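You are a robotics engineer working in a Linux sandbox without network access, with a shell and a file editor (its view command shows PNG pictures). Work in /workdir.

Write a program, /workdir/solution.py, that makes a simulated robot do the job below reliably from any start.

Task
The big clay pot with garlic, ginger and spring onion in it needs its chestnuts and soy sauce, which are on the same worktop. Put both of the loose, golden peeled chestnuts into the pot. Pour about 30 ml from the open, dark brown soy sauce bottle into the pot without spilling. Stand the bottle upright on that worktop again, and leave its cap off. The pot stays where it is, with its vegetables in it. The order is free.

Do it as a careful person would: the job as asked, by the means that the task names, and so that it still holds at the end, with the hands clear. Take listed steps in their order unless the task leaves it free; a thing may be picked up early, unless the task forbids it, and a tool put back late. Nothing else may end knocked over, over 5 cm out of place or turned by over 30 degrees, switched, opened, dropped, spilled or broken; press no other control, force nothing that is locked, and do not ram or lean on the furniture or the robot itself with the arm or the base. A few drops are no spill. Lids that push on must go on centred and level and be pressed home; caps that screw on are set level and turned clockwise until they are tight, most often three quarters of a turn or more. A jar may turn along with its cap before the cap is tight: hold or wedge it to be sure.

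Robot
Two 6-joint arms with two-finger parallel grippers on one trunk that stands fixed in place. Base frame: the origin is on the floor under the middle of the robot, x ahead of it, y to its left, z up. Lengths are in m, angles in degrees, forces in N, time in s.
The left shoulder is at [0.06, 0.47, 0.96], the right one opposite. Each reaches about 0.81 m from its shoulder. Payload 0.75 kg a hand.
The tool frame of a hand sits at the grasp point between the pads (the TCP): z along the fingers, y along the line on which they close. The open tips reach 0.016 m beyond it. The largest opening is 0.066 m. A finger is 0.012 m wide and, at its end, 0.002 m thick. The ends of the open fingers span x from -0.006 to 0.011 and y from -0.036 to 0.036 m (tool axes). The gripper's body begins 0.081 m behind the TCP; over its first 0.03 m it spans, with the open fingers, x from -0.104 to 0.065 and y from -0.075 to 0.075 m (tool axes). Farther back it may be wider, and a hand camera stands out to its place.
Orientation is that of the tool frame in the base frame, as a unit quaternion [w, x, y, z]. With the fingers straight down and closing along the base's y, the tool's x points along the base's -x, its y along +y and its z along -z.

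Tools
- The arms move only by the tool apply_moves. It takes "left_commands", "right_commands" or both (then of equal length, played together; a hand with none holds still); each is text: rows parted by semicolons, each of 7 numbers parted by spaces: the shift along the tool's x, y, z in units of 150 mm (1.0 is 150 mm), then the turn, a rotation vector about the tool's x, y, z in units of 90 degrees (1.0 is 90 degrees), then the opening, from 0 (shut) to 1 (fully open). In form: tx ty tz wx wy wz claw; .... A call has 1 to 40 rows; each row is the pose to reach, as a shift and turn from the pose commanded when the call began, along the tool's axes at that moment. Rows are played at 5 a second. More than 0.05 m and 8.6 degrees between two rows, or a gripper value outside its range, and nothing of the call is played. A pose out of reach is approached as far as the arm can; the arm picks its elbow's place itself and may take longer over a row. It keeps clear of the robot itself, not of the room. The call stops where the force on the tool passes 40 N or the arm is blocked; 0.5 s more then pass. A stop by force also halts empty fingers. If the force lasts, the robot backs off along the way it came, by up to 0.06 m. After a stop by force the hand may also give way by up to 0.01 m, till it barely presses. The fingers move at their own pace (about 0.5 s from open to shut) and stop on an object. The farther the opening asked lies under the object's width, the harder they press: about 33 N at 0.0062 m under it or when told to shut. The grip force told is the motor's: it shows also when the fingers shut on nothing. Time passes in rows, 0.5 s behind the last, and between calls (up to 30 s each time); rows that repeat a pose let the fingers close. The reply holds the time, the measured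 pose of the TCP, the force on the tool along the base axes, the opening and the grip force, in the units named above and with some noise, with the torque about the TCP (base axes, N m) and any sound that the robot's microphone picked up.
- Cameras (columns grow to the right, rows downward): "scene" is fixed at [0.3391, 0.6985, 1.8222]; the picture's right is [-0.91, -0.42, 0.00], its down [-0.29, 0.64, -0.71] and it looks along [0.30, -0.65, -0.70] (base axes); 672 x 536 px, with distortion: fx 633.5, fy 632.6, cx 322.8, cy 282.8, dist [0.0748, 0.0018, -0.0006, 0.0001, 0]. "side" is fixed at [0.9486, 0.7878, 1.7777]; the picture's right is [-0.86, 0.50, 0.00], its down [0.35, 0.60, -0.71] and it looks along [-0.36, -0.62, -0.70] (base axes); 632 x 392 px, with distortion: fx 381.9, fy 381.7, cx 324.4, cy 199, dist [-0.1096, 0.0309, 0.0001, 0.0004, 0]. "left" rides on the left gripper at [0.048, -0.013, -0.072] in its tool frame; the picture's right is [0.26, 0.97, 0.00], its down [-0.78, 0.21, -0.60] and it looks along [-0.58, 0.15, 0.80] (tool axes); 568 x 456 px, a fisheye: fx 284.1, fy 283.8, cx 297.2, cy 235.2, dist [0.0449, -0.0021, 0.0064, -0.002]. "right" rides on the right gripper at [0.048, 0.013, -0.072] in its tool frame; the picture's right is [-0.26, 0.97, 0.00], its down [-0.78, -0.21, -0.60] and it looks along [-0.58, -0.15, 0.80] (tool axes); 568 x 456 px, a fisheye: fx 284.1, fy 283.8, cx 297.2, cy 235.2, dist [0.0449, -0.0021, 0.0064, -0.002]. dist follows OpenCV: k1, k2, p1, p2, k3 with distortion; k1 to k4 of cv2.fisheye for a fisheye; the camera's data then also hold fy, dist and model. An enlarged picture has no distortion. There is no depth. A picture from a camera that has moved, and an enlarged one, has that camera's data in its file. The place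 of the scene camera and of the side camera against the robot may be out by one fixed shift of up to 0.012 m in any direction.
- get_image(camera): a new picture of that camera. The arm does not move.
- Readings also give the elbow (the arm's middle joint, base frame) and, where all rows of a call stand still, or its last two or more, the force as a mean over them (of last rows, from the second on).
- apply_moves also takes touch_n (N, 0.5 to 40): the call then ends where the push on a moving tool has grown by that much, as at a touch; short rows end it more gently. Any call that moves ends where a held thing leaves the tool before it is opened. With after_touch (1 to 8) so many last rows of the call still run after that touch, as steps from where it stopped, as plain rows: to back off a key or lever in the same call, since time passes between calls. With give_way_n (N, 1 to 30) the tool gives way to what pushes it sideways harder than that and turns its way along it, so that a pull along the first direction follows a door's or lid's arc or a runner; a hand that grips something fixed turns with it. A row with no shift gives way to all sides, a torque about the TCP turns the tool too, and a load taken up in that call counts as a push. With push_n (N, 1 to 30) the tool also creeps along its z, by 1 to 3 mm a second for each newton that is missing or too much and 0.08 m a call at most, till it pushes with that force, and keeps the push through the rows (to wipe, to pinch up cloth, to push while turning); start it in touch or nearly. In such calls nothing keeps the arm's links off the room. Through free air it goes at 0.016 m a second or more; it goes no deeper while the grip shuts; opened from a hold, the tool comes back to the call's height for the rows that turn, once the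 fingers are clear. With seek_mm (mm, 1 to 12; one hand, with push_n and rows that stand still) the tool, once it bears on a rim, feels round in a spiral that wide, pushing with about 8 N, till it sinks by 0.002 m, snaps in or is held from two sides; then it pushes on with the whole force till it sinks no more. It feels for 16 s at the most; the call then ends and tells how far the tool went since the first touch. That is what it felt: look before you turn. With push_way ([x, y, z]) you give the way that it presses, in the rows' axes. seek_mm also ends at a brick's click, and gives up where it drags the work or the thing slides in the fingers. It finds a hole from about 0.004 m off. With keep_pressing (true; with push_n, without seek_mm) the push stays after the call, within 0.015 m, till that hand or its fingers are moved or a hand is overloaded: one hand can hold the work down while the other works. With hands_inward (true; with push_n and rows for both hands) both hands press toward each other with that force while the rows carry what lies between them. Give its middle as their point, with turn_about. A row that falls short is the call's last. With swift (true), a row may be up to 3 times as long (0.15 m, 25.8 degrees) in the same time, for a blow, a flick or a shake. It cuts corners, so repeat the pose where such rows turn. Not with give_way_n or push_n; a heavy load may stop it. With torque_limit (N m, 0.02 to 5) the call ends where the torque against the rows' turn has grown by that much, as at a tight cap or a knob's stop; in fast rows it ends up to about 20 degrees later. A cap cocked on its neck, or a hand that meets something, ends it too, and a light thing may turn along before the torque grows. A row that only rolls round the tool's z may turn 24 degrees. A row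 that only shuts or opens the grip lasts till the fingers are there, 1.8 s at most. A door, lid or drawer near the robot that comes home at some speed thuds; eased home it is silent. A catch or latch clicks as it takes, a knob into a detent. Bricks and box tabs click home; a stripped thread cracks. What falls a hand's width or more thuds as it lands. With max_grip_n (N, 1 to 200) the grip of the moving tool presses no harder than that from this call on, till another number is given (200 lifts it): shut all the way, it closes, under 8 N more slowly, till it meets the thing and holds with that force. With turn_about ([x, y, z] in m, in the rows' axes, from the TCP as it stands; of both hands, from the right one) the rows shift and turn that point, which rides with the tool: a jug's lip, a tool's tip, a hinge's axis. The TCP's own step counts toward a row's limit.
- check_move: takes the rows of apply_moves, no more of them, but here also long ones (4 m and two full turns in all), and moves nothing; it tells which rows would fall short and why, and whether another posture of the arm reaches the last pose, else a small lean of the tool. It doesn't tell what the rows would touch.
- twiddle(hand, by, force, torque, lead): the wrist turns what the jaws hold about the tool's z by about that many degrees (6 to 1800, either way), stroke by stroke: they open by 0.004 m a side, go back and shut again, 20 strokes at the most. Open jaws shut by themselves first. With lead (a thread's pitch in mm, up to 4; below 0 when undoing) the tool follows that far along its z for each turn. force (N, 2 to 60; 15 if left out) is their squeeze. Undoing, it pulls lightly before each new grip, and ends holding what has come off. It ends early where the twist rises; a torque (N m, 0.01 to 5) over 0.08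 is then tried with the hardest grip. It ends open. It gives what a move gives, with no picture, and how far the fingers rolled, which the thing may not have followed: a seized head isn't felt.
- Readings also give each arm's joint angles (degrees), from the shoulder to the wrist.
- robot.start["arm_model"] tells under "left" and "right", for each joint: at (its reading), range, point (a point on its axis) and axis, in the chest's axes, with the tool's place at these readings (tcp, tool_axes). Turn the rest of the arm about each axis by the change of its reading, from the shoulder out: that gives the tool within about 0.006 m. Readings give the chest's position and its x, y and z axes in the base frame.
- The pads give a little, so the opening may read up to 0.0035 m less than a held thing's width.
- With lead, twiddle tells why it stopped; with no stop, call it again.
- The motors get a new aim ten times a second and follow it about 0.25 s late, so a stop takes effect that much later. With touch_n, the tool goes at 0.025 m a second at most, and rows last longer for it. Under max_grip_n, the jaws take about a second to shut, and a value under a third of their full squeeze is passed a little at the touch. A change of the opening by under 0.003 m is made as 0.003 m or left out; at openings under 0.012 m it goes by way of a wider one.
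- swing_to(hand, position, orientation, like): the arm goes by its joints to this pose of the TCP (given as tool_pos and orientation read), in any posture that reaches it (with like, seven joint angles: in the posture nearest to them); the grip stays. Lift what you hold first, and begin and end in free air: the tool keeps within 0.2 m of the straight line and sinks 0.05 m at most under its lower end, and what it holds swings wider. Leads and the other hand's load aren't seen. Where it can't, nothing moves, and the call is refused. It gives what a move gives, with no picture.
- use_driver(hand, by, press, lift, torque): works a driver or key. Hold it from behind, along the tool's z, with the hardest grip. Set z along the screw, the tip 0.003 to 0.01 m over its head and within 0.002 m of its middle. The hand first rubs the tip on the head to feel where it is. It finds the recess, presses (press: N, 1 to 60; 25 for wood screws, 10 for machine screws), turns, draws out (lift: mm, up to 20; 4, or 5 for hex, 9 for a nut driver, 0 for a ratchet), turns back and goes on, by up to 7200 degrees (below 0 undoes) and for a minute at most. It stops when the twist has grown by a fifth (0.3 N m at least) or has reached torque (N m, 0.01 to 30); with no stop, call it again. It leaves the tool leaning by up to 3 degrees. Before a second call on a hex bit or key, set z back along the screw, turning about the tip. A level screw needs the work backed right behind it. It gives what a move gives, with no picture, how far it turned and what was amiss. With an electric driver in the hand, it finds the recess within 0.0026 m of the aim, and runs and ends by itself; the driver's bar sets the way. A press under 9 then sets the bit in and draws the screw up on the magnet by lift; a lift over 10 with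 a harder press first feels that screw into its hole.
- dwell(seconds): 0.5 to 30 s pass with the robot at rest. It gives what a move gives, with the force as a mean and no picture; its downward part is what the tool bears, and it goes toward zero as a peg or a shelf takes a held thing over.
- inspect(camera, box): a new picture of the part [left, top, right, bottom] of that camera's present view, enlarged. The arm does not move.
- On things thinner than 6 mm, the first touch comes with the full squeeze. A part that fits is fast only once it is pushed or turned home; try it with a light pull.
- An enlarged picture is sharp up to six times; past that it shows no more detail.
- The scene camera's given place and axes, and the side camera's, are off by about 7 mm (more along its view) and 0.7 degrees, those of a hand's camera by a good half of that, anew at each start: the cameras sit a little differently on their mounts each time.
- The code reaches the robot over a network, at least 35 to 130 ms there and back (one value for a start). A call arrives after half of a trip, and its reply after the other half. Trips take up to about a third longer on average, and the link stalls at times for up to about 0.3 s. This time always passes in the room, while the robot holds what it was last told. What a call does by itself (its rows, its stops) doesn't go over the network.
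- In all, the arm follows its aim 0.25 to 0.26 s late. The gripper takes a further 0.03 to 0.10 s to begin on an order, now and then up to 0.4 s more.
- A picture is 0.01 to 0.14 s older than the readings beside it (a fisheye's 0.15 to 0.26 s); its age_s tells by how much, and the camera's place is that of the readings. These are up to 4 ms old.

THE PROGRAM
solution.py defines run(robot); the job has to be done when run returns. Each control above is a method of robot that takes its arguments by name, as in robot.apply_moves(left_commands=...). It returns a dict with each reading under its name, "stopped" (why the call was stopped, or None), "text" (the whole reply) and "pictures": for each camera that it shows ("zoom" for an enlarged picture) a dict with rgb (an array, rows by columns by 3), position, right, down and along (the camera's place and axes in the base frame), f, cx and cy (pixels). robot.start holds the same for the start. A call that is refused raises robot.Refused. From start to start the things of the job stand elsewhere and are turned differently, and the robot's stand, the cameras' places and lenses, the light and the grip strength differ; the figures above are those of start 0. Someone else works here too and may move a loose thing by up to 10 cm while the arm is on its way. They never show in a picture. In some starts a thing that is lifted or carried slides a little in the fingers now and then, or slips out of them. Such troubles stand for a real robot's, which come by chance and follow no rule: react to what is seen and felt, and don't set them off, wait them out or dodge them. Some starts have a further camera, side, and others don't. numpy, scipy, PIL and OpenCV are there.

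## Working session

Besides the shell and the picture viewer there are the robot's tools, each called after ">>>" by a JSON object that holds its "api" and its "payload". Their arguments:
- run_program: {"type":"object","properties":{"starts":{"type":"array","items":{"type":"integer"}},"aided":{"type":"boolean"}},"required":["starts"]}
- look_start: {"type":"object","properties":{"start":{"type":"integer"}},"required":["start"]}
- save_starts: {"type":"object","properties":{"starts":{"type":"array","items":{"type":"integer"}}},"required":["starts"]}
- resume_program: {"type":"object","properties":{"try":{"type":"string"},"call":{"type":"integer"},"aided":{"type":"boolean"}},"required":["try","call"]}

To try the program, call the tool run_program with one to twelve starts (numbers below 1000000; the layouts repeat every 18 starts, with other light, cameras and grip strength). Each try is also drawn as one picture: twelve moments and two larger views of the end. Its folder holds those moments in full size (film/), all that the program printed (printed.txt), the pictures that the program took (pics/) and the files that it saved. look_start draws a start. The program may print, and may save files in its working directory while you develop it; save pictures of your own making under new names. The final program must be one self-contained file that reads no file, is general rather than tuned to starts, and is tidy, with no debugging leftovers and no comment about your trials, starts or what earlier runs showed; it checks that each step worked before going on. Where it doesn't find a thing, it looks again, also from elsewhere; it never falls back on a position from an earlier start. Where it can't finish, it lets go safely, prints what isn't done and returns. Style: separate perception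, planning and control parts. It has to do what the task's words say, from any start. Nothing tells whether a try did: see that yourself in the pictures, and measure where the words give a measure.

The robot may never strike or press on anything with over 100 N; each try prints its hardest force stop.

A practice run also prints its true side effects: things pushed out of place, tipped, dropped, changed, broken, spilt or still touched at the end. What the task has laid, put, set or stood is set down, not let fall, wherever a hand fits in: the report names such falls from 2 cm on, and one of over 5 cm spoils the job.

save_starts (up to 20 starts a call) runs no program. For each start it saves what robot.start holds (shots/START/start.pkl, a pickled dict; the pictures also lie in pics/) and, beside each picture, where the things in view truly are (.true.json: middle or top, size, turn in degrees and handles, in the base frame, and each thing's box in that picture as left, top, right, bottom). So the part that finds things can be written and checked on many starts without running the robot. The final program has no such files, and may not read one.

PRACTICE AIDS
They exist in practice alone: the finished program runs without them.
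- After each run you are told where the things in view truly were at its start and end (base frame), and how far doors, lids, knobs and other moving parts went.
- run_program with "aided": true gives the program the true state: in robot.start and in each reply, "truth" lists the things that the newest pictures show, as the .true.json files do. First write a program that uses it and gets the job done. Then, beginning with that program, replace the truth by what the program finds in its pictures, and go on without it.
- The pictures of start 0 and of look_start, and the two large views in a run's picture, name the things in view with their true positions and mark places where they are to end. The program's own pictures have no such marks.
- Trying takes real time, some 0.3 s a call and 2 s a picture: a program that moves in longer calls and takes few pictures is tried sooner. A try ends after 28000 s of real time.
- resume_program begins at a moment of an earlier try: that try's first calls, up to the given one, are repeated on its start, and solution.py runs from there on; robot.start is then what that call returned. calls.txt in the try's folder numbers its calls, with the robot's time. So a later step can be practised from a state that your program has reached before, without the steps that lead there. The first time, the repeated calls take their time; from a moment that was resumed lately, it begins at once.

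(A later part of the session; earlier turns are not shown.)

```bash
cd /workdir && cat src/2_kin.py src/3_plan.py
```

```text
# ======================================================================================
# Planning
# ======================================================================================

class Kinematics:
    """An arm as base turn, shoulder, elbow and a three-axis wrist (radians)."""

    UPPER, OFFSET, FORE, HAND = 0.3, 0.06, 0.3, 0.2
    STRETCH = 0.604                        # farthest that the wrist is sent from the shoulder
    FAR, EASY = 0.597, 0.58                # the same, with a little and with ample room for sag

    def __init__(self, start, side):
        self.side = side
        self.inward = 1 if side == "right" else -1     # the way to turn toward the other arm
        self.shoulder = (np.array(start["chest position"])
                         + np.array(start["arm_model"][side]["point"][1]) @ start["chest axes"])

    def azimuth(self, p):
        return bearing(p - self.shoulder)

    def extension(self, pose):
        return np.linalg.norm(pose.backed(self.HAND).p - self.shoulder)

    def about_wrist(self, pose, rotation):
        axes = rotation @ pose.R
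        return Pose(pose.p + self.HAND * (axes[:, 2] - pose.R[:, 2]), axes)

    def swivel(self, pose):
        """By how much a tool points aside from straight away from the shoulder."""
        return bearing(pose.R[:, 2]) - self.azimuth(pose.p)

    def in_plane(self, p, pitch, roll=0.0):
        """A pose whose tool points straight away from the shoulder."""
        return Pose(np.asarray(p, float), tool_axes(self.azimuth(p), pitch, roll))

    def steepest(self, p, most=70, limit=EASY):
        """The in-plane pose at p with the greatest pitch that the arm reaches."""
        for pitch in range(most, 0, -1):
            if self.extension(self.in_plane(p, pitch)) < limit:
                break
        return self.in_plane(p, pitch)

    def joints(self, pose, near):
        """Joints for a pose (drawn in if it is out of reach), in the posture nearest `near`."""
        wrist = pose.backed(self.HAND).p - self.shoulder
        upper, fore = np.hypot(self.OFFSET, self.UPPER), self.FORE
        span = min(np.linalg.norm(wrist), self.STRETCH)
        bend = np.arccos((span ** 2 - upper ** 2 - fore ** 2) / (2 * upper * fore))
        lean = (np.arctan2(np.hypot(*wrist[:2]), wrist[2])
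                - np.arctan2(fore * np.sin(bend), upper + fore * np.cos(bend)))
        base, crook = np.arctan2(wrist[1], wrist[0]), np.arctan2(self.OFFSET, self.UPPER)
        forearm = Rotation.from_euler("ZY", [base, lean + bend])
        with warnings.catch_warnings():
            warnings.simplefilter("ignore")
            a, b, c = (forearm.inv() * Rotation.from_matrix(pose.R)).as_euler("ZYZ")
        wrists = [np.array([a, b, c]),
                  np.array([a - np.copysign(np.pi, a), -b, c - np.copysign(np.pi, c)])]
        nearest = min(wrists, key=lambda w: np.abs(w - near[3:]).sum())
        return np.r_[base, lean - crook, bend + crook, nearest]

    def pose(self, q):
        upper = Rotation.from_euler("ZY", q[:2])
        fore = Rotation.from_euler("ZY", [q[0], q[1] + q[2]])
        axes = (fore * Rotation.from_euler("ZYZ", q[3:])).as_matrix()
        return Pose(self.shoulder + upper.apply([self.OFFSET, 0, self.UPPER])
                    + fore.apply([0, 0, self.FORE]) + axes[:, 2] * self.HAND, axes)

    def path(self, q, goals, step, swing):
        """Joint rows through the goals: at most `step` and `swing` a row, eased at both ends."""
        knots, rows = [q], [0.0]
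        for goal in goals:
            knots.append(self.joints(goal, knots[-1]))
            fine = [self.pose(k) for k in np.linspace(knots[-2], knots[-1], 7)]
            need = max(max(np.linalg.norm(b.p - a.p) / step,
                           Rotation.from_matrix(a.R.T @ b.R).magnitude() / np.radians(swing))
                       for a, b in zip(fine, fine[1:])) * 6
            joint_need = np.abs(knots[-1] - knots[-2]).max() / np.radians(10)
            rows.append(rows[-1] + max(need, joint_need, 1e-6))
        speeds = np.ones(int(np.ceil(rows[-1])) + (2 if rows[-1] > 1 else 0))
        if len(speeds) > 2:
            speeds[[0, -1]] = 0.4
        marks = np.cumsum(speeds) / speeds.sum() * rows[-1]
        return np.array([np.interp(marks, rows, column) for column in np.array(knots).T]).T


PAD = 0.0025                               # tool x of the pads' middle
NUT_IN_HAND = np.array([PAD, 0.0, 0.011])
GRIP_HEIGHT = 0.078                        # where the bottle is held, over its foot
POT_SECTION = [(0, 9), (75, 9), (87, 15), (110, 35), (125, 60), (135, 85), (145, 98), (156, 98),
               (155, 85), (142, 45), (115, 10), (95, 0), (0, 0)]     # radius, height in mm
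HANDLE_SECTION = [(150, 80), (178, 84), (178, 110), (150, 105)]


def distance_map(*sections):
    """Signed distance from a round thing, by height (rows) and radius (columns) in mm."""
    solid = np.zeros((500, 800), np.uint8)
    for section in sections:
        cv2.fillPoly(solid, [np.array(section, np.int32)], 1)
    return (cv2.distanceTransform(1 - solid, cv2.DIST_L2, 5)
            - cv2.distanceTransform(solid, cv2.DIST_L2, 5)) / 1000


BOWL, BOWL_WITH_HANDLES = distance_map(POT_SECTION), distance_map(POT_SECTION, HANDLE_SECTION)


def gap_to_pot(points, pot, shape=BOWL_WITH_HANDLES):
    offset = (points - pot.foot) * 1000
    return shape[np.clip(offset[:, 2], 0, 499).astype(int),
                 np.clip(np.hypot(offset[:, 0], offset[:, 1]), 0, 799).astype(int)].min()


def finger_points(opening):
    """Points on the outside of the fingers (tool frame)."""
    sections = ((0.016, -0.003, 0.008, 0.002), (0.0, -0.006, 0.012, 0.007),
                (-0.024, -0.01, 0.018, 0.015), (-0.055, -0.02, 0.03, 0.024))
    return np.array([[x, sign * (opening / 2 + thick), z] for z, low, high, thick in sections
                     for x in (low, high) for sign in (-1, 1)])


def palm_points(side):
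    """Points on the outside of a gripper's rail, camera, bracket and wrist (tool frame)."""
    lens = 0.013 if side == "right" else -0.013
    boxes = (((-0.02, 0.025), (-0.075, -0.04, 0, 0.04, 0.075), (-0.078, -0.1)),
             ((0.045, 0.066), (lens - 0.016, lens + 0.016), (-0.07, -0.097)),
             ((-0.06, -0.11), (-0.03, 0.03), (-0.085, -0.13)),
             ((-0.033, 0, 0.033), (-0.033, 0, 0.033), (-0.12, -0.14, -0.16, -0.18, -0.2)))
    return np.array([[x, y, z] for xs, ys, zs in boxes for x in xs for y in ys for z in zs])


def hand_points(side, opening):
    return np.vstack([finger_points(opening), palm_points(side)])


def survey_pose(kin, inward):
    """High over an arm's own side of the worktop, `inward` degrees toward the other arm."""
    return kin.in_plane(kin.shoulder + heading(kin.inward * inward) * 0.4 + UP * 0.31, 60)


def raised(kin, p, z):
    """A pose at height z over p, or nearer the shoulder where p is too far out for that."""
    reach = min(np.linalg.norm((p - kin.shoulder)[:2]), 0.66)
    return kin.steepest(at_height(kin.shoulder + heading(kin.azimuth(p)) * reach, z), 65)


def plan_nut_grasp(kin, nut, opening, others, pot):
    """Tool axes that take a chestnut from above, clear of the pot and the other one."""
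    best, best_merit = None, -np.inf
    for swivel in range(-75, 76, 15):
        for pitch in range(70, 34, -5):
            axes = tool_axes(kin.azimuth(nut) + swivel, pitch)
            way = [pose_with(NUT_IN_HAND, nut, axes).backed(d) for d in (0, 0.03, 0.06, 0.1)]
            if max(kin.extension(pose) for pose in way) > kin.EASY + 0.008:
                continue
            points = np.vstack([pose.to_base(hand_points(kin.side, opening)) for pose in way])
            gap = min([gap_to_pot(points, pot) - 0.008]
                      + [np.linalg.norm(points - other, axis=1).min() - 0.019 for other in others])
            merit = min(gap, 0.014) + 0.0002 * pitch - 0.00004 * abs(swivel)
            if gap > 0 and merit > best_merit:
                best, best_merit = axes, merit
    return best


def plan_pot_view(kin, pot, back):
    return kin.steepest(pot.foot - heading(kin.azimuth(pot.foot)) * back + UP * 0.28, 47)


def plan_nut_release(kin, pot, taken):
    """The pose that sets a chestnut on the pot's floor, away from `taken`, and its clearance."""
    ahead = heading(kin.azimuth(pot.foot))
    best, best_merit = None, -np.inf
    for along in np.arange(-0.04, 0.021, 0.01):
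        for aside in (-0.026, 0.026):
            spot = ahead * along + np.cross(UP, ahead) * aside
            if any(np.linalg.norm(spot - other) < 0.044 for other in taken):
                continue
            for height in np.arange(0.033, 0.06, 0.004):
                place = pot.foot + spot + UP * height
                axes = kin.steepest(place - ahead * 0.007 + UP * 0.007, 65, kin.FAR).R
                pose = pose_with(NUT_IN_HAND, place, axes)
                gap = gap_to_pot(pose.to_base(palm_points(kin.side)), pot, BOWL)
                merit = 2 * min(gap, 0.009) + 0.2 * gap - height
                if merit > best_merit:
                    best, best_merit = (pose, spot, gap), merit
    return best


def plan_hand_over(giver, taker, pot):
    """Poses in which two hands meet crosswise over the pot, tips toward each other."""
    place = np.array([pot.foot[0] - 0.085, pot.foot[1] / 2, pot.foot[2] + 0.3])
    pairs = [(pose_with(NUT_IN_HAND, place, tool_axes(giver.inward * yaw, 5, giver.inward * 90)),
              pose_with(NUT_IN_HAND, place, tool_axes(taker.inward * (144 - yaw), 5)))
             for yaw in range(64, 81, 2)]
    return min(pairs, key=lambda pair: max(giver.extension(pair[0]), taker.extension(pair[1])))


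def plan_bottle_search(kin, pot, tile):
    """Middles of the tiles of worktop on an arm's side of the pot that the arm can reach."""
    feet = [pot.foot + [x, -kin.inward * y, 0] for x in np.arange(-0.14, 0.3, tile)
            for y in np.arange(0, 0.6, tile)]
    return [foot for foot in feet if np.linalg.norm(foot - pot.foot) > RIM_RADIUS
            and np.linalg.norm(foot - kin.shoulder) < 0.8]


def bottle_pose(kin, bottle, swivel, pitch, back=-0.005, height=GRIP_HEIGHT):
    """A pose that faces a standing bottle, `back` before its axis and `height` over its foot."""
    yaw = kin.azimuth(bottle.foot) + swivel
    return pose_with([PAD, 0, 0], bottle.foot + UP * height - heading(yaw) * back,
                     tool_axes(yaw, pitch))


def plan_bottle_grasp(kin, bottle, pot):
    """Swivel and pitch of a grasp from the side that keeps the hand clear of the pot."""
    best, best_merit = None, -np.inf
    for swivel in (0, 15, 25, 35, 45):
        for pitch in (15, 22, 30):
            way = [bottle_pose(kin, bottle, kin.inward * swivel, pitch, back)
                   for back in np.arange(-0.005, 0.09, 0.015)]
            gap = gap_to_pot(np.vstack([pose.to_base(hand_points(kin.side, FULL_OPENING))
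                                        for pose in way]), pot)
            merit = min(gap, 0.008) - 0.00015 * (swivel + 2 * pitch) - 0.003 * bool(swivel)
            if kin.extension(way[0]) < kin.FAR and gap > -0.002 and merit > best_merit:
                best, best_merit = (kin.inward * swivel, pitch), merit
    return best


def plan_level_view(kin, bottle, back):
    return kin.steepest(bottle.foot - heading(kin.azimuth(bottle.foot)) * back + UP * 0.24, 68)


def plan_carry(kin, grip):
    """High enough over the pose of the grip for the bottle's foot to clear the pot."""
    yaw = bearing(grip.R[:, 2])
    for back in np.arange(0, 0.1, 0.01):
        pose = Pose(grip.p + UP * 0.16 - heading(yaw) * back, tool_axes(yaw, 30))
        if kin.extension(pose) < 0.56:
            break
    return pose


def plan_stand(kin, held, grip):
    """The pose that stands the bottle upright where it was, however it now sits in the hand."""
    axes = turn_between(grip.pose.R @ held.axis, UP) @ grip.pose.R
    return pose_with(held.foot, grip.bottle.foot, axes)


def tilt_of(pose, held):
    return angle_between(pose.R @ held.axis, UP)


def plan_pour(kin, held, pot, tilt, height):
    """The pose that tilts the held bottle over the pot by a roll, with the hand at `height`."""
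    ahead = heading(kin.azimuth(pot.foot))
    rolled = [Pose(None, tool_axes(bearing(ahead) - kin.inward * 30, 18, -kin.inward * roll))
              for roll in np.arange(0, 125, 0.5)]
    level, wanted = (min(rolled, key=lambda pose: abs(tilt_of(pose, held) - angle))
                     for angle in (85, tilt))
    mouth = level.R @ (held.foot + held.axis * BOTTLE_HEIGHT)
    for short in np.arange(0.035, 0.066, 0.005):
        spot = pot.foot - ahead * short - at_height(level.R @ held.axis, 0) * 0.02
        pose = Pose(at_height(spot - mouth, pot.foot[2] + height), wanted.R)
        if kin.extension(pose) < 0.555:
            break
    return pose


def plan_stream_view(kin, pot):
    return kin.in_plane(pot.foot - heading(kin.azimuth(pot.foot)) * 0.27 + UP * 0.215, 31)


def volume_kept(tilt):
    """How much sauce a bottle keeps when it stays at this tilt."""
    step, lean = 0.001, np.radians(min(tilt, 89.9))
    heights = np.arange(0.0015, BOTTLE_HEIGHT, step)
    radii = np.interp(heights, BOTTLE_WALL[:, 1], BOTTLE_WALL[:, 0]) - 0.0011
    depth = (BOTTLE_HEIGHT - heights) / np.tan(lean) - radii[-1]
    wet = np.arccos(np.clip(-depth / radii, -1, 1))
    return 1e6 * step * (radii ** 2 * (wet - np.sin(wet) * np.cos(wet))).sum()


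def tilt_keeping(volume):
    tilts = np.arange(89.9, 55, -0.5)
    return np.interp(volume, [volume_kept(tilt) for tilt in tilts], tilts)


def volume_at(level):
    return 1e6 * np.pi * SAUCE_RADIUS ** 2 * (level - 0.001)
```

```bash
cd /workdir && cat src/4_ctrl.py; cat dev/trace.py; cat dev/lg.py
```

```text
# ======================================================================================
# Control
# ======================================================================================

class Arm:
    """One arm: `aim` is the pose it was told, `pose` its reading put right by what it has seen."""

    def __init__(self, robot, side):
        self.robot, self.side = robot, side
        self.kin = Kinematics(robot.start, side)
        self.tilt = np.eye(3)              # how the hand lies against its reading, about the wrist
        self.mount_error, self.mount_score = np.zeros(3), 0.0
        self.pot = None                    # the pot as this arm last saw it
        self.read(robot.start)
        self.home = self.pose
        self.adopt_reading()
        self.opening = min(self.width, FULL_OPENING)

    def read(self, reply):
        w, x, y, z = reply[self.side + "_orientation"]
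        self.reading = Pose(np.array(reply[self.side + "_tool_pos"]),
                            Rotation.from_quat([x, y, z, w]).as_matrix())
        self.width = reply[self.side + "_grip_width"]
        mirror = 1 if self.side == "right" else -1
        angles = np.radians(reply[self.side + "_joint angles"])
        self.q_read = angles[[0, 1, 3, 4, 5, 6]] * [mirror, 1, 1, mirror, 1, mirror]
        return reply

    @property
    def pose(self):
        return self.kin.about_wrist(self.reading, self.tilt)

    def adopt_reading(self):
        self.aim, self.q = self.reading, self.kin.joints(self.reading, self.q_read)

    def send(self, joint_rows, **options):
        """Sends joint rows as tool rows; returns why they were stopped, if they were."""
        for first in range(0, len(joint_rows), 40):
            batch = joint_rows[first:first + 40]
            poses = [self.kin.pose(q) for q in batch]
            rows = [np.r_[self.aim.to_tool(pose.p) / 0.15,
                          Rotation.from_matrix(self.aim.R.T @ pose.R).as_rotvec() / (np.pi / 2),
                          self.opening / FULL_OPENING] for pose in poses]
            text = ";".join(" ".join("%.5f" % v for v in row) for row in rows)
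            reply = self.read(self.robot.apply_moves(**{self.side + "_commands": text}, **options))
            if reply["stopped"]:
                self.adopt_reading()
                return reply["stopped"]
            self.aim, self.q = poses[-1], batch[-1]
        return None

    def play(self, joint_rows, **options):
        """Plays joint rows to their end, or raises Trouble."""
        for _ in range(4):
            stopped = self.send(joint_rows, **options)
            if not stopped:
                return
            # With the elbow nearly straight, the joints' friction alone reads as a great force.
            if "force" not in stopped or self.q_read[2] > np.radians(55):
                break
            nearest = np.abs(np.array(joint_rows) - self.q).sum(1).argmin()
            rejoin = self.kin.path(self.q, [self.kin.pose(joint_rows[nearest])], 0.008, 3.0)
            joint_rows = [*rejoin, *joint_rows[nearest + 1:]]
        raise Trouble("the %s arm %s" % (self.side, stopped))

    def follow(self, *aims, step=0.035, swing=7.0):
        self.play(self.kin.path(self.q, aims, step, swing))

    def calmed(self, aim, goal):
        """A straight wrist would whirl round to follow a small turn out of the arm's plane."""
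        if abs(self.kin.swivel(goal)) < 0.5 and abs(self.kin.joints(aim, self.q)[4]) < 0.45:
            return Pose(aim.p, turn(-UP * np.radians(self.kin.swivel(aim))) @ aim.R)
        return aim

    def move(self, *goals, **pace):
        self.follow(*(self.calmed(self.kin.about_wrist(goal, self.tilt.T), goal)
                      for goal in goals), **pace)

    def correction(self, goal, gain=1.0):
        """The aim that makes up for the difference between the hand's pose and a goal."""
        pose = self.pose
        p = self.aim.p + gain * (goal.p - pose.p)
        p[2] = max(p[2], self.reading.p[2] + goal.p[2] - pose.p[2] - 0.009)    # never lean down
        return self.calmed(Pose(p, self.aim.R @ pose.R.T @ goal.R), goal)

    def settle(self, goal, within=0.002, tries=4, step=0.015):
        """Steps toward a goal till the soft joints have really got there; returns the miss."""
        gain, miss = 1.0, np.linalg.norm(goal.p - self.pose.p)
        for _ in range(tries):
            self.follow(self.correction(goal, gain), step=step, swing=4.0)
            before, miss = miss, np.linalg.norm(goal.p - self.pose.p)
            if miss < within:
                break
            gain = 1.8 if 0.6 * before < miss < 0.008 else 1.0
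        return miss

    def nudge(self, shift, step=0.015):
        self.follow(self.calmed(self.aim.shifted(shift), self.aim), step=step)

    def set_jaws(self, opening, force=None):
        self.opening = float(np.clip(opening, 0, FULL_OPENING))
        self.play([self.q], **({"max_grip_n": force} if force else {}))

    def wait(self, seconds):
        self.read(self.robot.dwell(seconds=seconds))

    def view(self, picture):
        camera = Camera(picture)
        camera.position = camera.position + self.reading.R @ self.mount_error
        camera.swing(self.reading.backed(self.kin.HAND).p, self.tilt)
        return camera

    def look(self):
        return self.view(self.robot.get_image(camera=self.side)["pictures"][self.side])

    def enlarge(self, camera, points):
        """An enlarged picture of the part of this hand's view that holds the points."""
        reply = self.robot.inspect(camera=self.side, box=camera.box(points))
        return self.view(reply["pictures"]["zoom"])

    def find_mount(self):
        """Measures where the camera sits by the open fingertips, till it has a sure result."""
        if self.mount_score < 0.75 and self.width > FULL_OPENING - 0.001:
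            camera = self.look()
            camera.position = camera.position - self.pose.R @ self.mount_error
            error, score = mount_error(camera, self.pose, self.width)
            if score > max(self.mount_score, 0.5):
                self.mount_error, self.mount_score = error, score

    def level(self, body, camera):
        """Takes a standing thing's axis for the true vertical; returns the thing as it then lies."""
        extra, wrist = turn_between(body.axis, UP), self.reading.backed(self.kin.HAND).p
        self.tilt = extra @ self.tilt
        camera.swing(wrist, extra)
        return Body(wrist + extra @ (body.foot - wrist), UP)




# ---- development tracing (not part of the solution) ----
import time as _time
_S={'n':0,'t':0,'seen':[]}
def _fmt(x):
    if isinstance(x,Body): return 'Body(%s ax %s)'%(np.round(x.foot,4),np.round(np.degrees(x.axis[:2]),1)) if x.axis[2]>.9 else 'Body(%s %s)'%(np.round(x.foot,4),np.round(x.axis,3))
    if isinstance(x,Pose): return 'Pose(%s y%.0f p%.0f)'%(np.round(x.p,4),bearing(x.R[:,2]),np.degrees(np.arcsin(-x.R[2,2])))
    if isinstance(x,Blob): return 'Blob(%s %s)'%(np.round(x.radii,4),x.clean)
    if isinstance(x,(tuple,list)): return '('+', '.join(_fmt(v) for v in x)+')'
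    if isinstance(x,np.ndarray) and x.shape==(3,3): return 'axes(y%.0f p%.0f)'%(bearing(x[:,2]),np.degrees(np.arcsin(-x[2,2])))
    if isinstance(x,(np.ndarray,float,np.floating)): return str(np.round(x,4))
    if isinstance(x,Arm): return x.side
    if isinstance(x,Camera): return 'cam'
    return str(x)
def log(*a):
    with open('log.txt','a') as f: f.write(' '.join(_fmt(x) for x in a)+'\n')
def _wrap(name):
    f=globals()[name]
    def g(*a,**k):
        t=_time.process_time(); r=f(*a,**k); log('   ',name,r,'(%.1fs)'%(_time.process_time()-t) if _time.process_time()-t>.5 else ''); return r
    globals()[name]=g
for _n in 'refind_pot refind_held find_pot find_bottle refind_bottle sauce_level mount_error find_nuts locate_nut nut_blob plan_nut_release plan_bottle_grasp'.split(): _wrap(_n)
def _wrapm(cls,name,enter=True,leave=False):
    f=getattr(cls,name)
    def g(self,*a,**k):
        if enter: log('==',name,*[x for x in a if not isinstance(x,list)][:4])
        r=f(self,*a,**k)
        if leave: log('   ',name,'->',r)
        return r
    setattr(cls,name,g)
for _c,_ns in ((Worktop,'survey withdraw park'),(Chestnuts,'pick take hand_over lay_down'),(Sauce,'gauge serve grasp lift pour stand')):
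    for _n in _ns.split(): _wrapm(_c,_n)
_wrapm(StreamWatch,'dark_area',False,True); _wrapm(RimEdges,'fit_body',False,False)
_lev=Arm.level
def _level(self,body,camera):
    r=_lev(self,body,camera); log('    level',self,r,'tilt',np.round(np.degrees(Rotation.from_matrix(self.tilt).as_rotvec()),1),'in tool',np.round(self.pose.to_tool(r.foot+UP*.078)*1000,1)); return r
Arm.level=_level
_tilt_of=tilt_of
_play=Arm.send
def _p(self,rows,**k):
    try: return _play(self,rows,**k)
    finally:
        r=_S['last']; e=np.degrees(Rotation.from_matrix(self.aim.R.T@self.reading.R).as_rotvec())
        log(' #%d t%.1f'%(_S['n'],r['t']),self.side[0],'n%d'%len(rows),self.pose,'err',np.round((self.reading.p-self.aim.p)*1000),np.round(e,1),'F',np.round(r[self.side+'_contact_force']),'w',self.width,'g%.0f'%r[self.side+'_gripper_force'],'q',np.round(np.degrees(self.q_read)).astype(int),*(['T%.2f'%tilt_of(self.pose,_S['sauce'].held)] if _S.get('sauce') and _S['sauce'].held and _S['sauce'].holds(self) else []),r['stopped'] or '')
Arm.send=_p
class _Robot:
    def __init__(s,r): s._r=r; s.start=r.start; s.Refused=r.Refused
    def __getattr__(s,n):
        f=getattr(s._r,n)
        def g(**k):
            r=f(**k); _S['n']+=1; _S['last']=r
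            if n in('get_image','inspect'):
                tr=[(t['name'][:9],t['centre'],t.get('tilt','')) for t in r.get('truth',[]) if t["name"] in("peeled chestnut","soy sauce bottle","clay pot")]
                new=[t for t in tr if t not in _S['seen']]; _S['seen']+=new
                log(' #%d'%_S['n'],n,k.get('camera'),*([str(new).replace("'","")] if new else []))
            else:
                extra=[l for l in r['text'].split('\n') if 'sound' in l.lower() or 'hear' in l.lower()]
                if extra: log('   SOUND',*extra)
            return r
        return g
_si=Sauce.__init__
def _si2(self,w): _si(self,w); _S['sauce']=self
Sauce.__init__=_si2
_run=run
_print=print
def print(*a): log('PRINT',*a); _print(*a)
def run(robot): _run(_Robot(robot))
# lg.py run [from-regex [to-regex]] : condensed log
import sys,re,glob
d=glob.glob('/workdir/runs/'+sys.argv[1]+'*')[0] if '_' not in sys.argv[1] else '/workdir/runs/'+sys.argv[1]
on=len(sys.argv)<3; out=[]
for l in open(d+'/log.txt'):
    if not on and re.search(sys.argv[2],l): on=True
    elif on and len(sys.argv)>3 and re.search(sys.argv[3],l): break
    if not on: continue
    l=re.sub(r'\s+',' ',l.strip()).replace('[ ','[').replace(' ]',']').replace('Pose','').replace('Body','').replace(' ax [0. 0.]','').replace('. ',' ').replace('.]',']').replace('0.0','.0').replace('get_image','pic').replace('peeled ch','N').replace('soy sauce','B')
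    l=re.sub(r'(?<![\d.])0\.(\d)',r'.\1',l)
    if re.match(r'#\d+ t|==|PRINT',l) or not out: out.append(l)
    else: out[-1]+=' | '+l
print('\n'.join(out))
```

```bash
cd /workdir && cat src/5_job.py
```

```text
# ======================================================================================
# The job
# ======================================================================================

NUTS, NUT_OPENING, NUT_FORCE = 2, 0.056, 14
DOSE, DOSE_SLACK = 30.0, 5.0
SURVEYS = (22, 8, 34)
LEANS = (-6, -3, 0, 3, 6)

Grip = namedtuple("Grip", "bottle pose aim swivel pitch")     # how the standing bottle was taken


def require(condition, complaint):
    if not condition:
        raise Trouble(complaint)


class Worktop:
    """What both parts of the job share: the arms, the pot and the ways to look and to withdraw."""

    def __init__(self, robot):
        self.robot = robot
        self.arms = [Arm(robot, "left"), Arm(robot, "right")]
        fixed = [find_pot(Camera(picture)) for name, picture in robot.start["pictures"].items()
                 if name in ("scene", "side")]
        pot, score = max(fixed, key=lambda item: item[1])
        for arm in self.arms:
            arm.pot = Body(pot.foot, UP) if score > 0.6 else None

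    def other(self, arm):
        return self.arms[arm is self.arms[0]]

    def see_pot(self, arm, camera):
        """Levels an arm and its picture by the pot's rim; False where the rim isn't clear."""
        pot, score = find_pot(camera, LEANS)
        if score < 0.5 or angle_between(pot.axis, UP) > 11:
            return False
        arm.pot = arm.level(pot, camera)
        return True

    def survey(self, arm, inward):
        """A picture of an arm's side of the worktop, or None where the pot is still unknown."""
        arm.opening = FULL_OPENING if arm.mount_score == 0 else 0
        arm.move(survey_pose(arm.kin, inward))
        if arm.opening:
            arm.find_mount()
            arm.set_jaws(0)
        camera = arm.look()
        return camera if self.see_pot(arm, camera) or arm.pot else None

    def face_pot(self, arm):
        """Looks at the pot from straight before it, for its place as this hand will meet it."""
        for back in (0.2, 0.25, 0.16):
            arm.move(plan_pot_view(arm.kin, arm.pot, back))
            if self.see_pot(arm, arm.look()):
                return
        raise Trouble("the pot's rim is not clear to see")

    def withdraw(self, arm):
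        """Takes a hand straight up, out of the way of everything on the worktop."""
        for _ in range(3):
            if arm.pose.p[2] > WORKTOP + 0.17:
                break
            try:
                arm.move(raised(arm.kin, arm.pose.p, WORKTOP + 0.23), step=0.02)
            except (Trouble, self.robot.Refused) as trouble:
                print(trouble)

    def park(self):
        for arm in self.arms:
            self.withdraw(arm)
            try:
                arm.move(arm.home)
            except (Trouble, self.robot.Refused) as trouble:
                print(trouble)


class Chestnuts:
    """Takes the loose chestnuts one by one and lays them on the floor of the pot."""

    def __init__(self, worktop):
        self.worktop = worktop
        self.spots = []                    # where those in the pot lie, from its middle

    def do(self):
        """Returns what is left undone."""
        for _ in range(4 * NUTS):
            try:
                holder = next((arm for arm in self.worktop.arms if self.holds(arm)), None)
                if holder is None:
                    found = self.search(SURVEYS if len(self.spots) < NUTS else SURVEYS[:1])
                    if found is None:
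                        break
                    holder = self.pick(*found)
                self.deliver(holder)
            except (Trouble, self.worktop.robot.Refused) as trouble:
                print("chestnut:", trouble)
                self.recover()
        missing = NUTS - len(self.spots)
        return ["%d chestnut(s) not laid in the pot" % missing] if missing > 0 else []

    @staticmethod
    def holds(arm):
        return arm.opening == 0 and 0.016 < arm.width < 0.044

    def recover(self):
        for arm in self.worktop.arms:
            self.worktop.withdraw(arm)

    def search(self, surveys):
        for inward in surveys:
            for arm in self.worktop.arms:
                camera = self.worktop.survey(arm, inward)
                nuts = find_nuts(camera, arm.pot) if camera else []
                for nut in sorted(nuts, key=lambda p: np.linalg.norm(p - arm.kin.shoulder)):
                    if self.grasp_axes(arm, nut, nuts) is not None:
                        return arm, nut, nuts
        return None

    @staticmethod
    def grasp_axes(arm, nut, nuts):
        others = [other for other in nuts if other is not nut]
        return plan_nut_grasp(arm.kin, nut, NUT_OPENING, others, arm.pot)

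    def pick(self, arm, nut, nuts):
        arm.opening = FULL_OPENING
        for _ in range(3):
            axes = self.grasp_axes(arm, nut, nuts)
            require(axes is not None, "no free way to it")
            arm.move(pose_with(NUT_IN_HAND, nut, axes).backed(0.12))
            arm.find_mount()
            nuts, expected = find_nuts(arm.look(), arm.pot), nut
            require(nuts, "it is gone from its place")
            nut = min(nuts, key=lambda p: np.linalg.norm(p - expected))
            if np.linalg.norm(nut - expected) < 0.025:
                break
        arm.opening = NUT_OPENING
        self.take(arm, nut, axes, (0.11, 0.06, 0.03), 0.015)
        arm.move(arm.pose.backed(0.04), raised(arm.kin, nut, nut[2] + 0.2), step=0.025)
        require(self.holds(arm), "it slipped in the lift")
        return arm

    def take(self, arm, nut, axes, stages, doubt):
        """Closes in on a chestnut along the tool, aiming anew at each stage, and grips it."""
        guess, sightings, gate = nut, [], 2 * doubt
        for back in (*stages, 0, 0, 0):
            arm.settle(pose_with(NUT_IN_HAND, nut, axes).backed(back))
            camera = arm.look()
            blob = nut_blob(camera, nut, gate)
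            require(blob, "it is not where the hand is going")
            sightings.append((camera.position, blob))
            nut, radius, misfit = locate_nut(sightings, guess, doubt, 0.017, 0.003)
            gate = 0.02
            miss = abs(arm.pose.to_tool(nut) - NUT_IN_HAND)
            if back == 0 and (miss < [0.0035, 0.004, 0.005]).all():
                break
        arm.set_jaws(0, NUT_FORCE)
        require(self.holds(arm), "the fingers missed it")

    def deliver(self, arm):
        other = self.worktop.other(arm)
        if other.pot is None or other.mount_score == 0:
            self.worktop.survey(other, SURVEYS[0])
        own, theirs = (plan_nut_release(a.kin, a.pot, self.spots)[2] for a in (arm, other))
        if own < 0.003 and theirs > own + 0.004:
            self.hand_over(arm, other)
            arm = other
        self.lay_down(arm)

    def hand_over(self, giver, taker):
        giving, taking = plan_hand_over(giver.kin, taker.kin, giver.pot)
        between = taker.pot.foot - giver.pot.foot
        taker.opening = NUT_OPENING
        taker.move(taking.shifted(between).backed(0.14))
        giver.move(giving)
        giver.settle(giving, 0.005, 2)
        require(self.holds(giver), "it slipped on the way to the other hand")
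        self.take(taker, giver.pose.to_base(NUT_IN_HAND) + between, taking.R,
                  (0.13, 0.07, 0.035), 0.03)
        giver.set_jaws(giver.width + 0.018)
        giver.nudge(-0.07 * giver.aim.R[:, 2])
        giver.move(survey_pose(giver.kin, SURVEYS[0]))
        taker.wait(0.5)
        require(self.holds(taker), "it slipped from the other hand")

    def lay_down(self, arm):
        self.worktop.face_pot(arm)
        goal = plan_nut_release(arm.kin, arm.pot, self.spots)[0]
        back = -0.04 * heading(arm.kin.azimuth(goal.p))
        over = arm.kin.steepest(at_height(goal.p + back, arm.pot.foot[2] + 0.15), 60, arm.kin.FAR)
        arm.move(over)
        arm.settle(over, 0.005, 2)
        camera = arm.look()
        pot, score = refind_pot(camera, arm.pot)
        if score > 0.42:
            arm.pot = arm.level(pot, camera)
        goal, spot, _ = plan_nut_release(arm.kin, arm.pot, self.spots)
        near = arm.kin.steepest(goal.p + UP * 0.04 + back / 4, 65, arm.kin.FAR)
        arm.settle(near, 0.004, 3)
        arm.settle(goal, 0.004, 2, step=0.008)
        require(self.holds(arm), "it slipped over the pot")
        require(arm.pose.p[2] < goal.p[2] + 0.02, "the hand does not get down to the pot's floor")
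        arm.set_jaws(arm.width + 0.016)
        self.spots.append(spot)
        arm.move(near, over, plan_pot_view(arm.kin, arm.pot, 0.2), step=0.02)


class Sauce:
    """Pours by the tilt past the first drops, and measures the result on the standing bottle."""

    def __init__(self, worktop):
        self.worktop = worktop
        self.first_level, self.poured = None, 0.0
        self.held = None                   # the bottle in the tool frame

    def do(self):
        """Returns what is left undone."""
        arm = bottle = None
        for _ in range(7):
            try:
                if bottle is None:
                    arm, bottle = self.search()
                bottle, level = self.gauge(arm, bottle)
                self.first_level = self.first_level or level
                self.poured = volume_at(self.first_level) - volume_at(level)
                if self.poured > DOSE - DOSE_SLACK:
                    print("about %.0f ml of sauce poured" % self.poured)
                    return []
                bottle = self.serve(arm, bottle, volume_at(level), DOSE - self.poured)
            except (Trouble, self.worktop.robot.Refused) as trouble:
                print("sauce:", trouble)
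                bottle = None
                if arm:
                    self.worktop.withdraw(arm)
        return ["only about %.0f ml of sauce poured" % self.poured]

    def search(self):
        for inward in SURVEYS:
            for arm in reversed(self.worktop.arms):
                camera = self.worktop.survey(arm, inward)
                if camera:
                    bottle, score = find_bottle(camera, plan_bottle_search(arm.kin, arm.pot, 0.06), 0.06)
                    if score > 0.55:
                        self.worktop.face_pot(arm)
                        return arm, Body(bottle.foot, UP)
        raise Trouble("the bottle is not to be seen")

    @staticmethod
    def see(arm, bottle, span):
        camera = arm.look()
        found, score = refind_bottle(camera, bottle, span)
        require(score > 0.5 and angle_between(found.axis, UP) < 8,
                "the bottle is not where the hand is going")
        return arm.level(found, camera), camera

    def gauge(self, arm, bottle):
        arm.opening, levels = FULL_OPENING, []
        for back in (0.075, 0.06, 0.09):
            arm.move(plan_level_view(arm.kin, bottle, back))
            arm.find_mount()
            bottle, camera = self.see(arm, bottle, 0.03)
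            close = arm.enlarge(camera, bottle_corners(bottle, camera.position))
            fitted = Edges(close).fit_body(bottle_outline, bottle, 0.03, (8, 6, 4, 3, 2, 1.5, 1))[0]
            levels.append(sauce_level(close, fitted))
        levels = [level for level in levels if level]
        require(levels, "the sauce's level is not clear to see")
        return bottle, np.median(levels)

    def serve(self, arm, bottle, volume, amount):
        """Takes the bottle, pours `amount` of the `volume` in it and stands it back."""
        watcher = self.worktop.other(arm)
        watcher.opening = FULL_OPENING
        self.worktop.face_pot(watcher)
        watcher.move(plan_stream_view(watcher.kin, watcher.pot))
        camera = watcher.look()
        pot, score = refind_pot(camera, watcher.pot)
        if score > 0.42:
            watcher.pot = watcher.level(pot, camera)
        grip = self.grasp(arm, bottle)
        try:
            self.lift(arm, grip)
            self.pour(arm, watcher, volume, amount)
        finally:
            self.stand(arm, grip)
        return grip.bottle

    def grasp(self, arm, bottle):
        plan = plan_bottle_grasp(arm.kin, bottle, arm.pot)
        require(plan, "no free way to the bottle")
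        swivel, pitch = plan
        arm.move(bottle_pose(arm.kin, bottle, swivel, 45, 0.1, 0.14))
        bottle = self.see(arm, bottle, 0.03)[0]
        for back, span in ((0.085, 0.03), (0.045, 0.012), (-0.005, 0.006)):
            arm.settle(bottle_pose(arm.kin, bottle, swivel, pitch, back))
            bottle = self.see(arm, bottle, span)[0]
        arm.set_jaws(0, 200)
        require(self.holds(arm), "the fingers missed the bottle")
        self.held = Body(arm.pose.to_tool(bottle.foot) * [1, 0, 1], arm.pose.R.T @ UP)
        return Grip(bottle, arm.pose, arm.aim, swivel, pitch)

    @staticmethod
    def holds(arm):
        return arm.opening == 0 and 0.044 < arm.width < 0.057

    def check_held(self, arm):
        require(self.holds(arm), "the bottle slipped from the fingers")
        held, score = refind_held(arm.look(), arm.pose, self.held)
        if score > 0.48:
            self.held = held

    def lift(self, arm, grip):
        arm.follow(grip.aim.shifted(UP * 0.06), step=0.012)
        high = plan_carry(arm.kin, grip.pose)
        arm.settle(high, 0.012, 3)
        self.check_held(arm)

    def pour(self, arm, watcher, volume, amount):
        kin, pot = arm.kin, arm.pot
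        start = tilt_keeping(volume) - 6
        arm.settle(plan_pour(kin, self.held, pot, 55, 0.22), 0.02, 1)
        self.check_held(arm)
        goal = plan_pour(kin, self.held, pot, start - 4, 0.18)
        arm.settle(goal, 0.006, 3, step=0.01)
        self.check_held(arm)
        held = self.held
        spot = watcher.pot.foot + goal.to_base(held.foot + held.axis * BOTTLE_HEIGHT) - pot.foot
        wide = watcher.look()
        box = [at_height(spot, watcher.pot.foot[2]) + [x, y, z]
               for x in (-0.06, 0.06) for y in (-0.06, 0.06) for z in (0.02, 0.19)]
        watch = StreamWatch(watcher.enlarge(wide, box), watcher.pot, spot)

        def tip(angle):
            arm.play([arm.q - np.r_[np.zeros(5), kin.inward * np.radians(angle)]])
            return tilt_of(arm.pose, held)

        dry = tip(4)
        while True:
            tilt = tip(0.5)
            if watch.dark_area(watcher.enlarge(wide, box)) > 12:
                break
            require(tilt < start + 14, "no sauce comes")
            dry = tilt
        end = (dry + tilt) / 2 + tilt_keeping(volume - amount) - tilt_keeping(volume)
        while tilt < end - 0.2:
            tilt = tip(0.4)
        arm.wait(5.0)
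        watcher.enlarge(wide, box)
        tip(-8)
        self.check_held(arm)

    def stand(self, arm, grip):
        """Brings the bottle back upright to where it stood, lets go and draws the hand off."""
        if self.holds(arm):
            high = plan_carry(arm.kin, grip.pose)
            if tilt_of(arm.pose, self.held) > 50:
                arm.settle(plan_pour(arm.kin, self.held, arm.pot, 50, 0.23), 0.02, 1)
            arm.settle(high, 0.02, 2)
            self.check_held(arm)
            down = plan_stand(arm.kin, self.held, grip)
            arm.settle(down.shifted(UP * 0.06), 0.01, 1)
            arm.settle(down.shifted(UP * 0.02), 0.004, 3, step=0.008)
            arm.settle(down.shifted(-UP * 0.005), 0.003, 4, step=0.005)
            arm.look()
        arm.set_jaws(FULL_OPENING)
        arm.move(bottle_pose(arm.kin, grip.bottle, grip.swivel, grip.pitch, 0.085), step=0.015)
        arm.move(bottle_pose(arm.kin, grip.bottle, grip.swivel, 45, 0.1, 0.14))


def run(robot):
    worktop = Worktop(robot)
    undone = Chestnuts(worktop).do() + Sauce(worktop).do()
    worktop.park()
    print("Not done: " + "; ".join(undone) if undone else "Done.")
```

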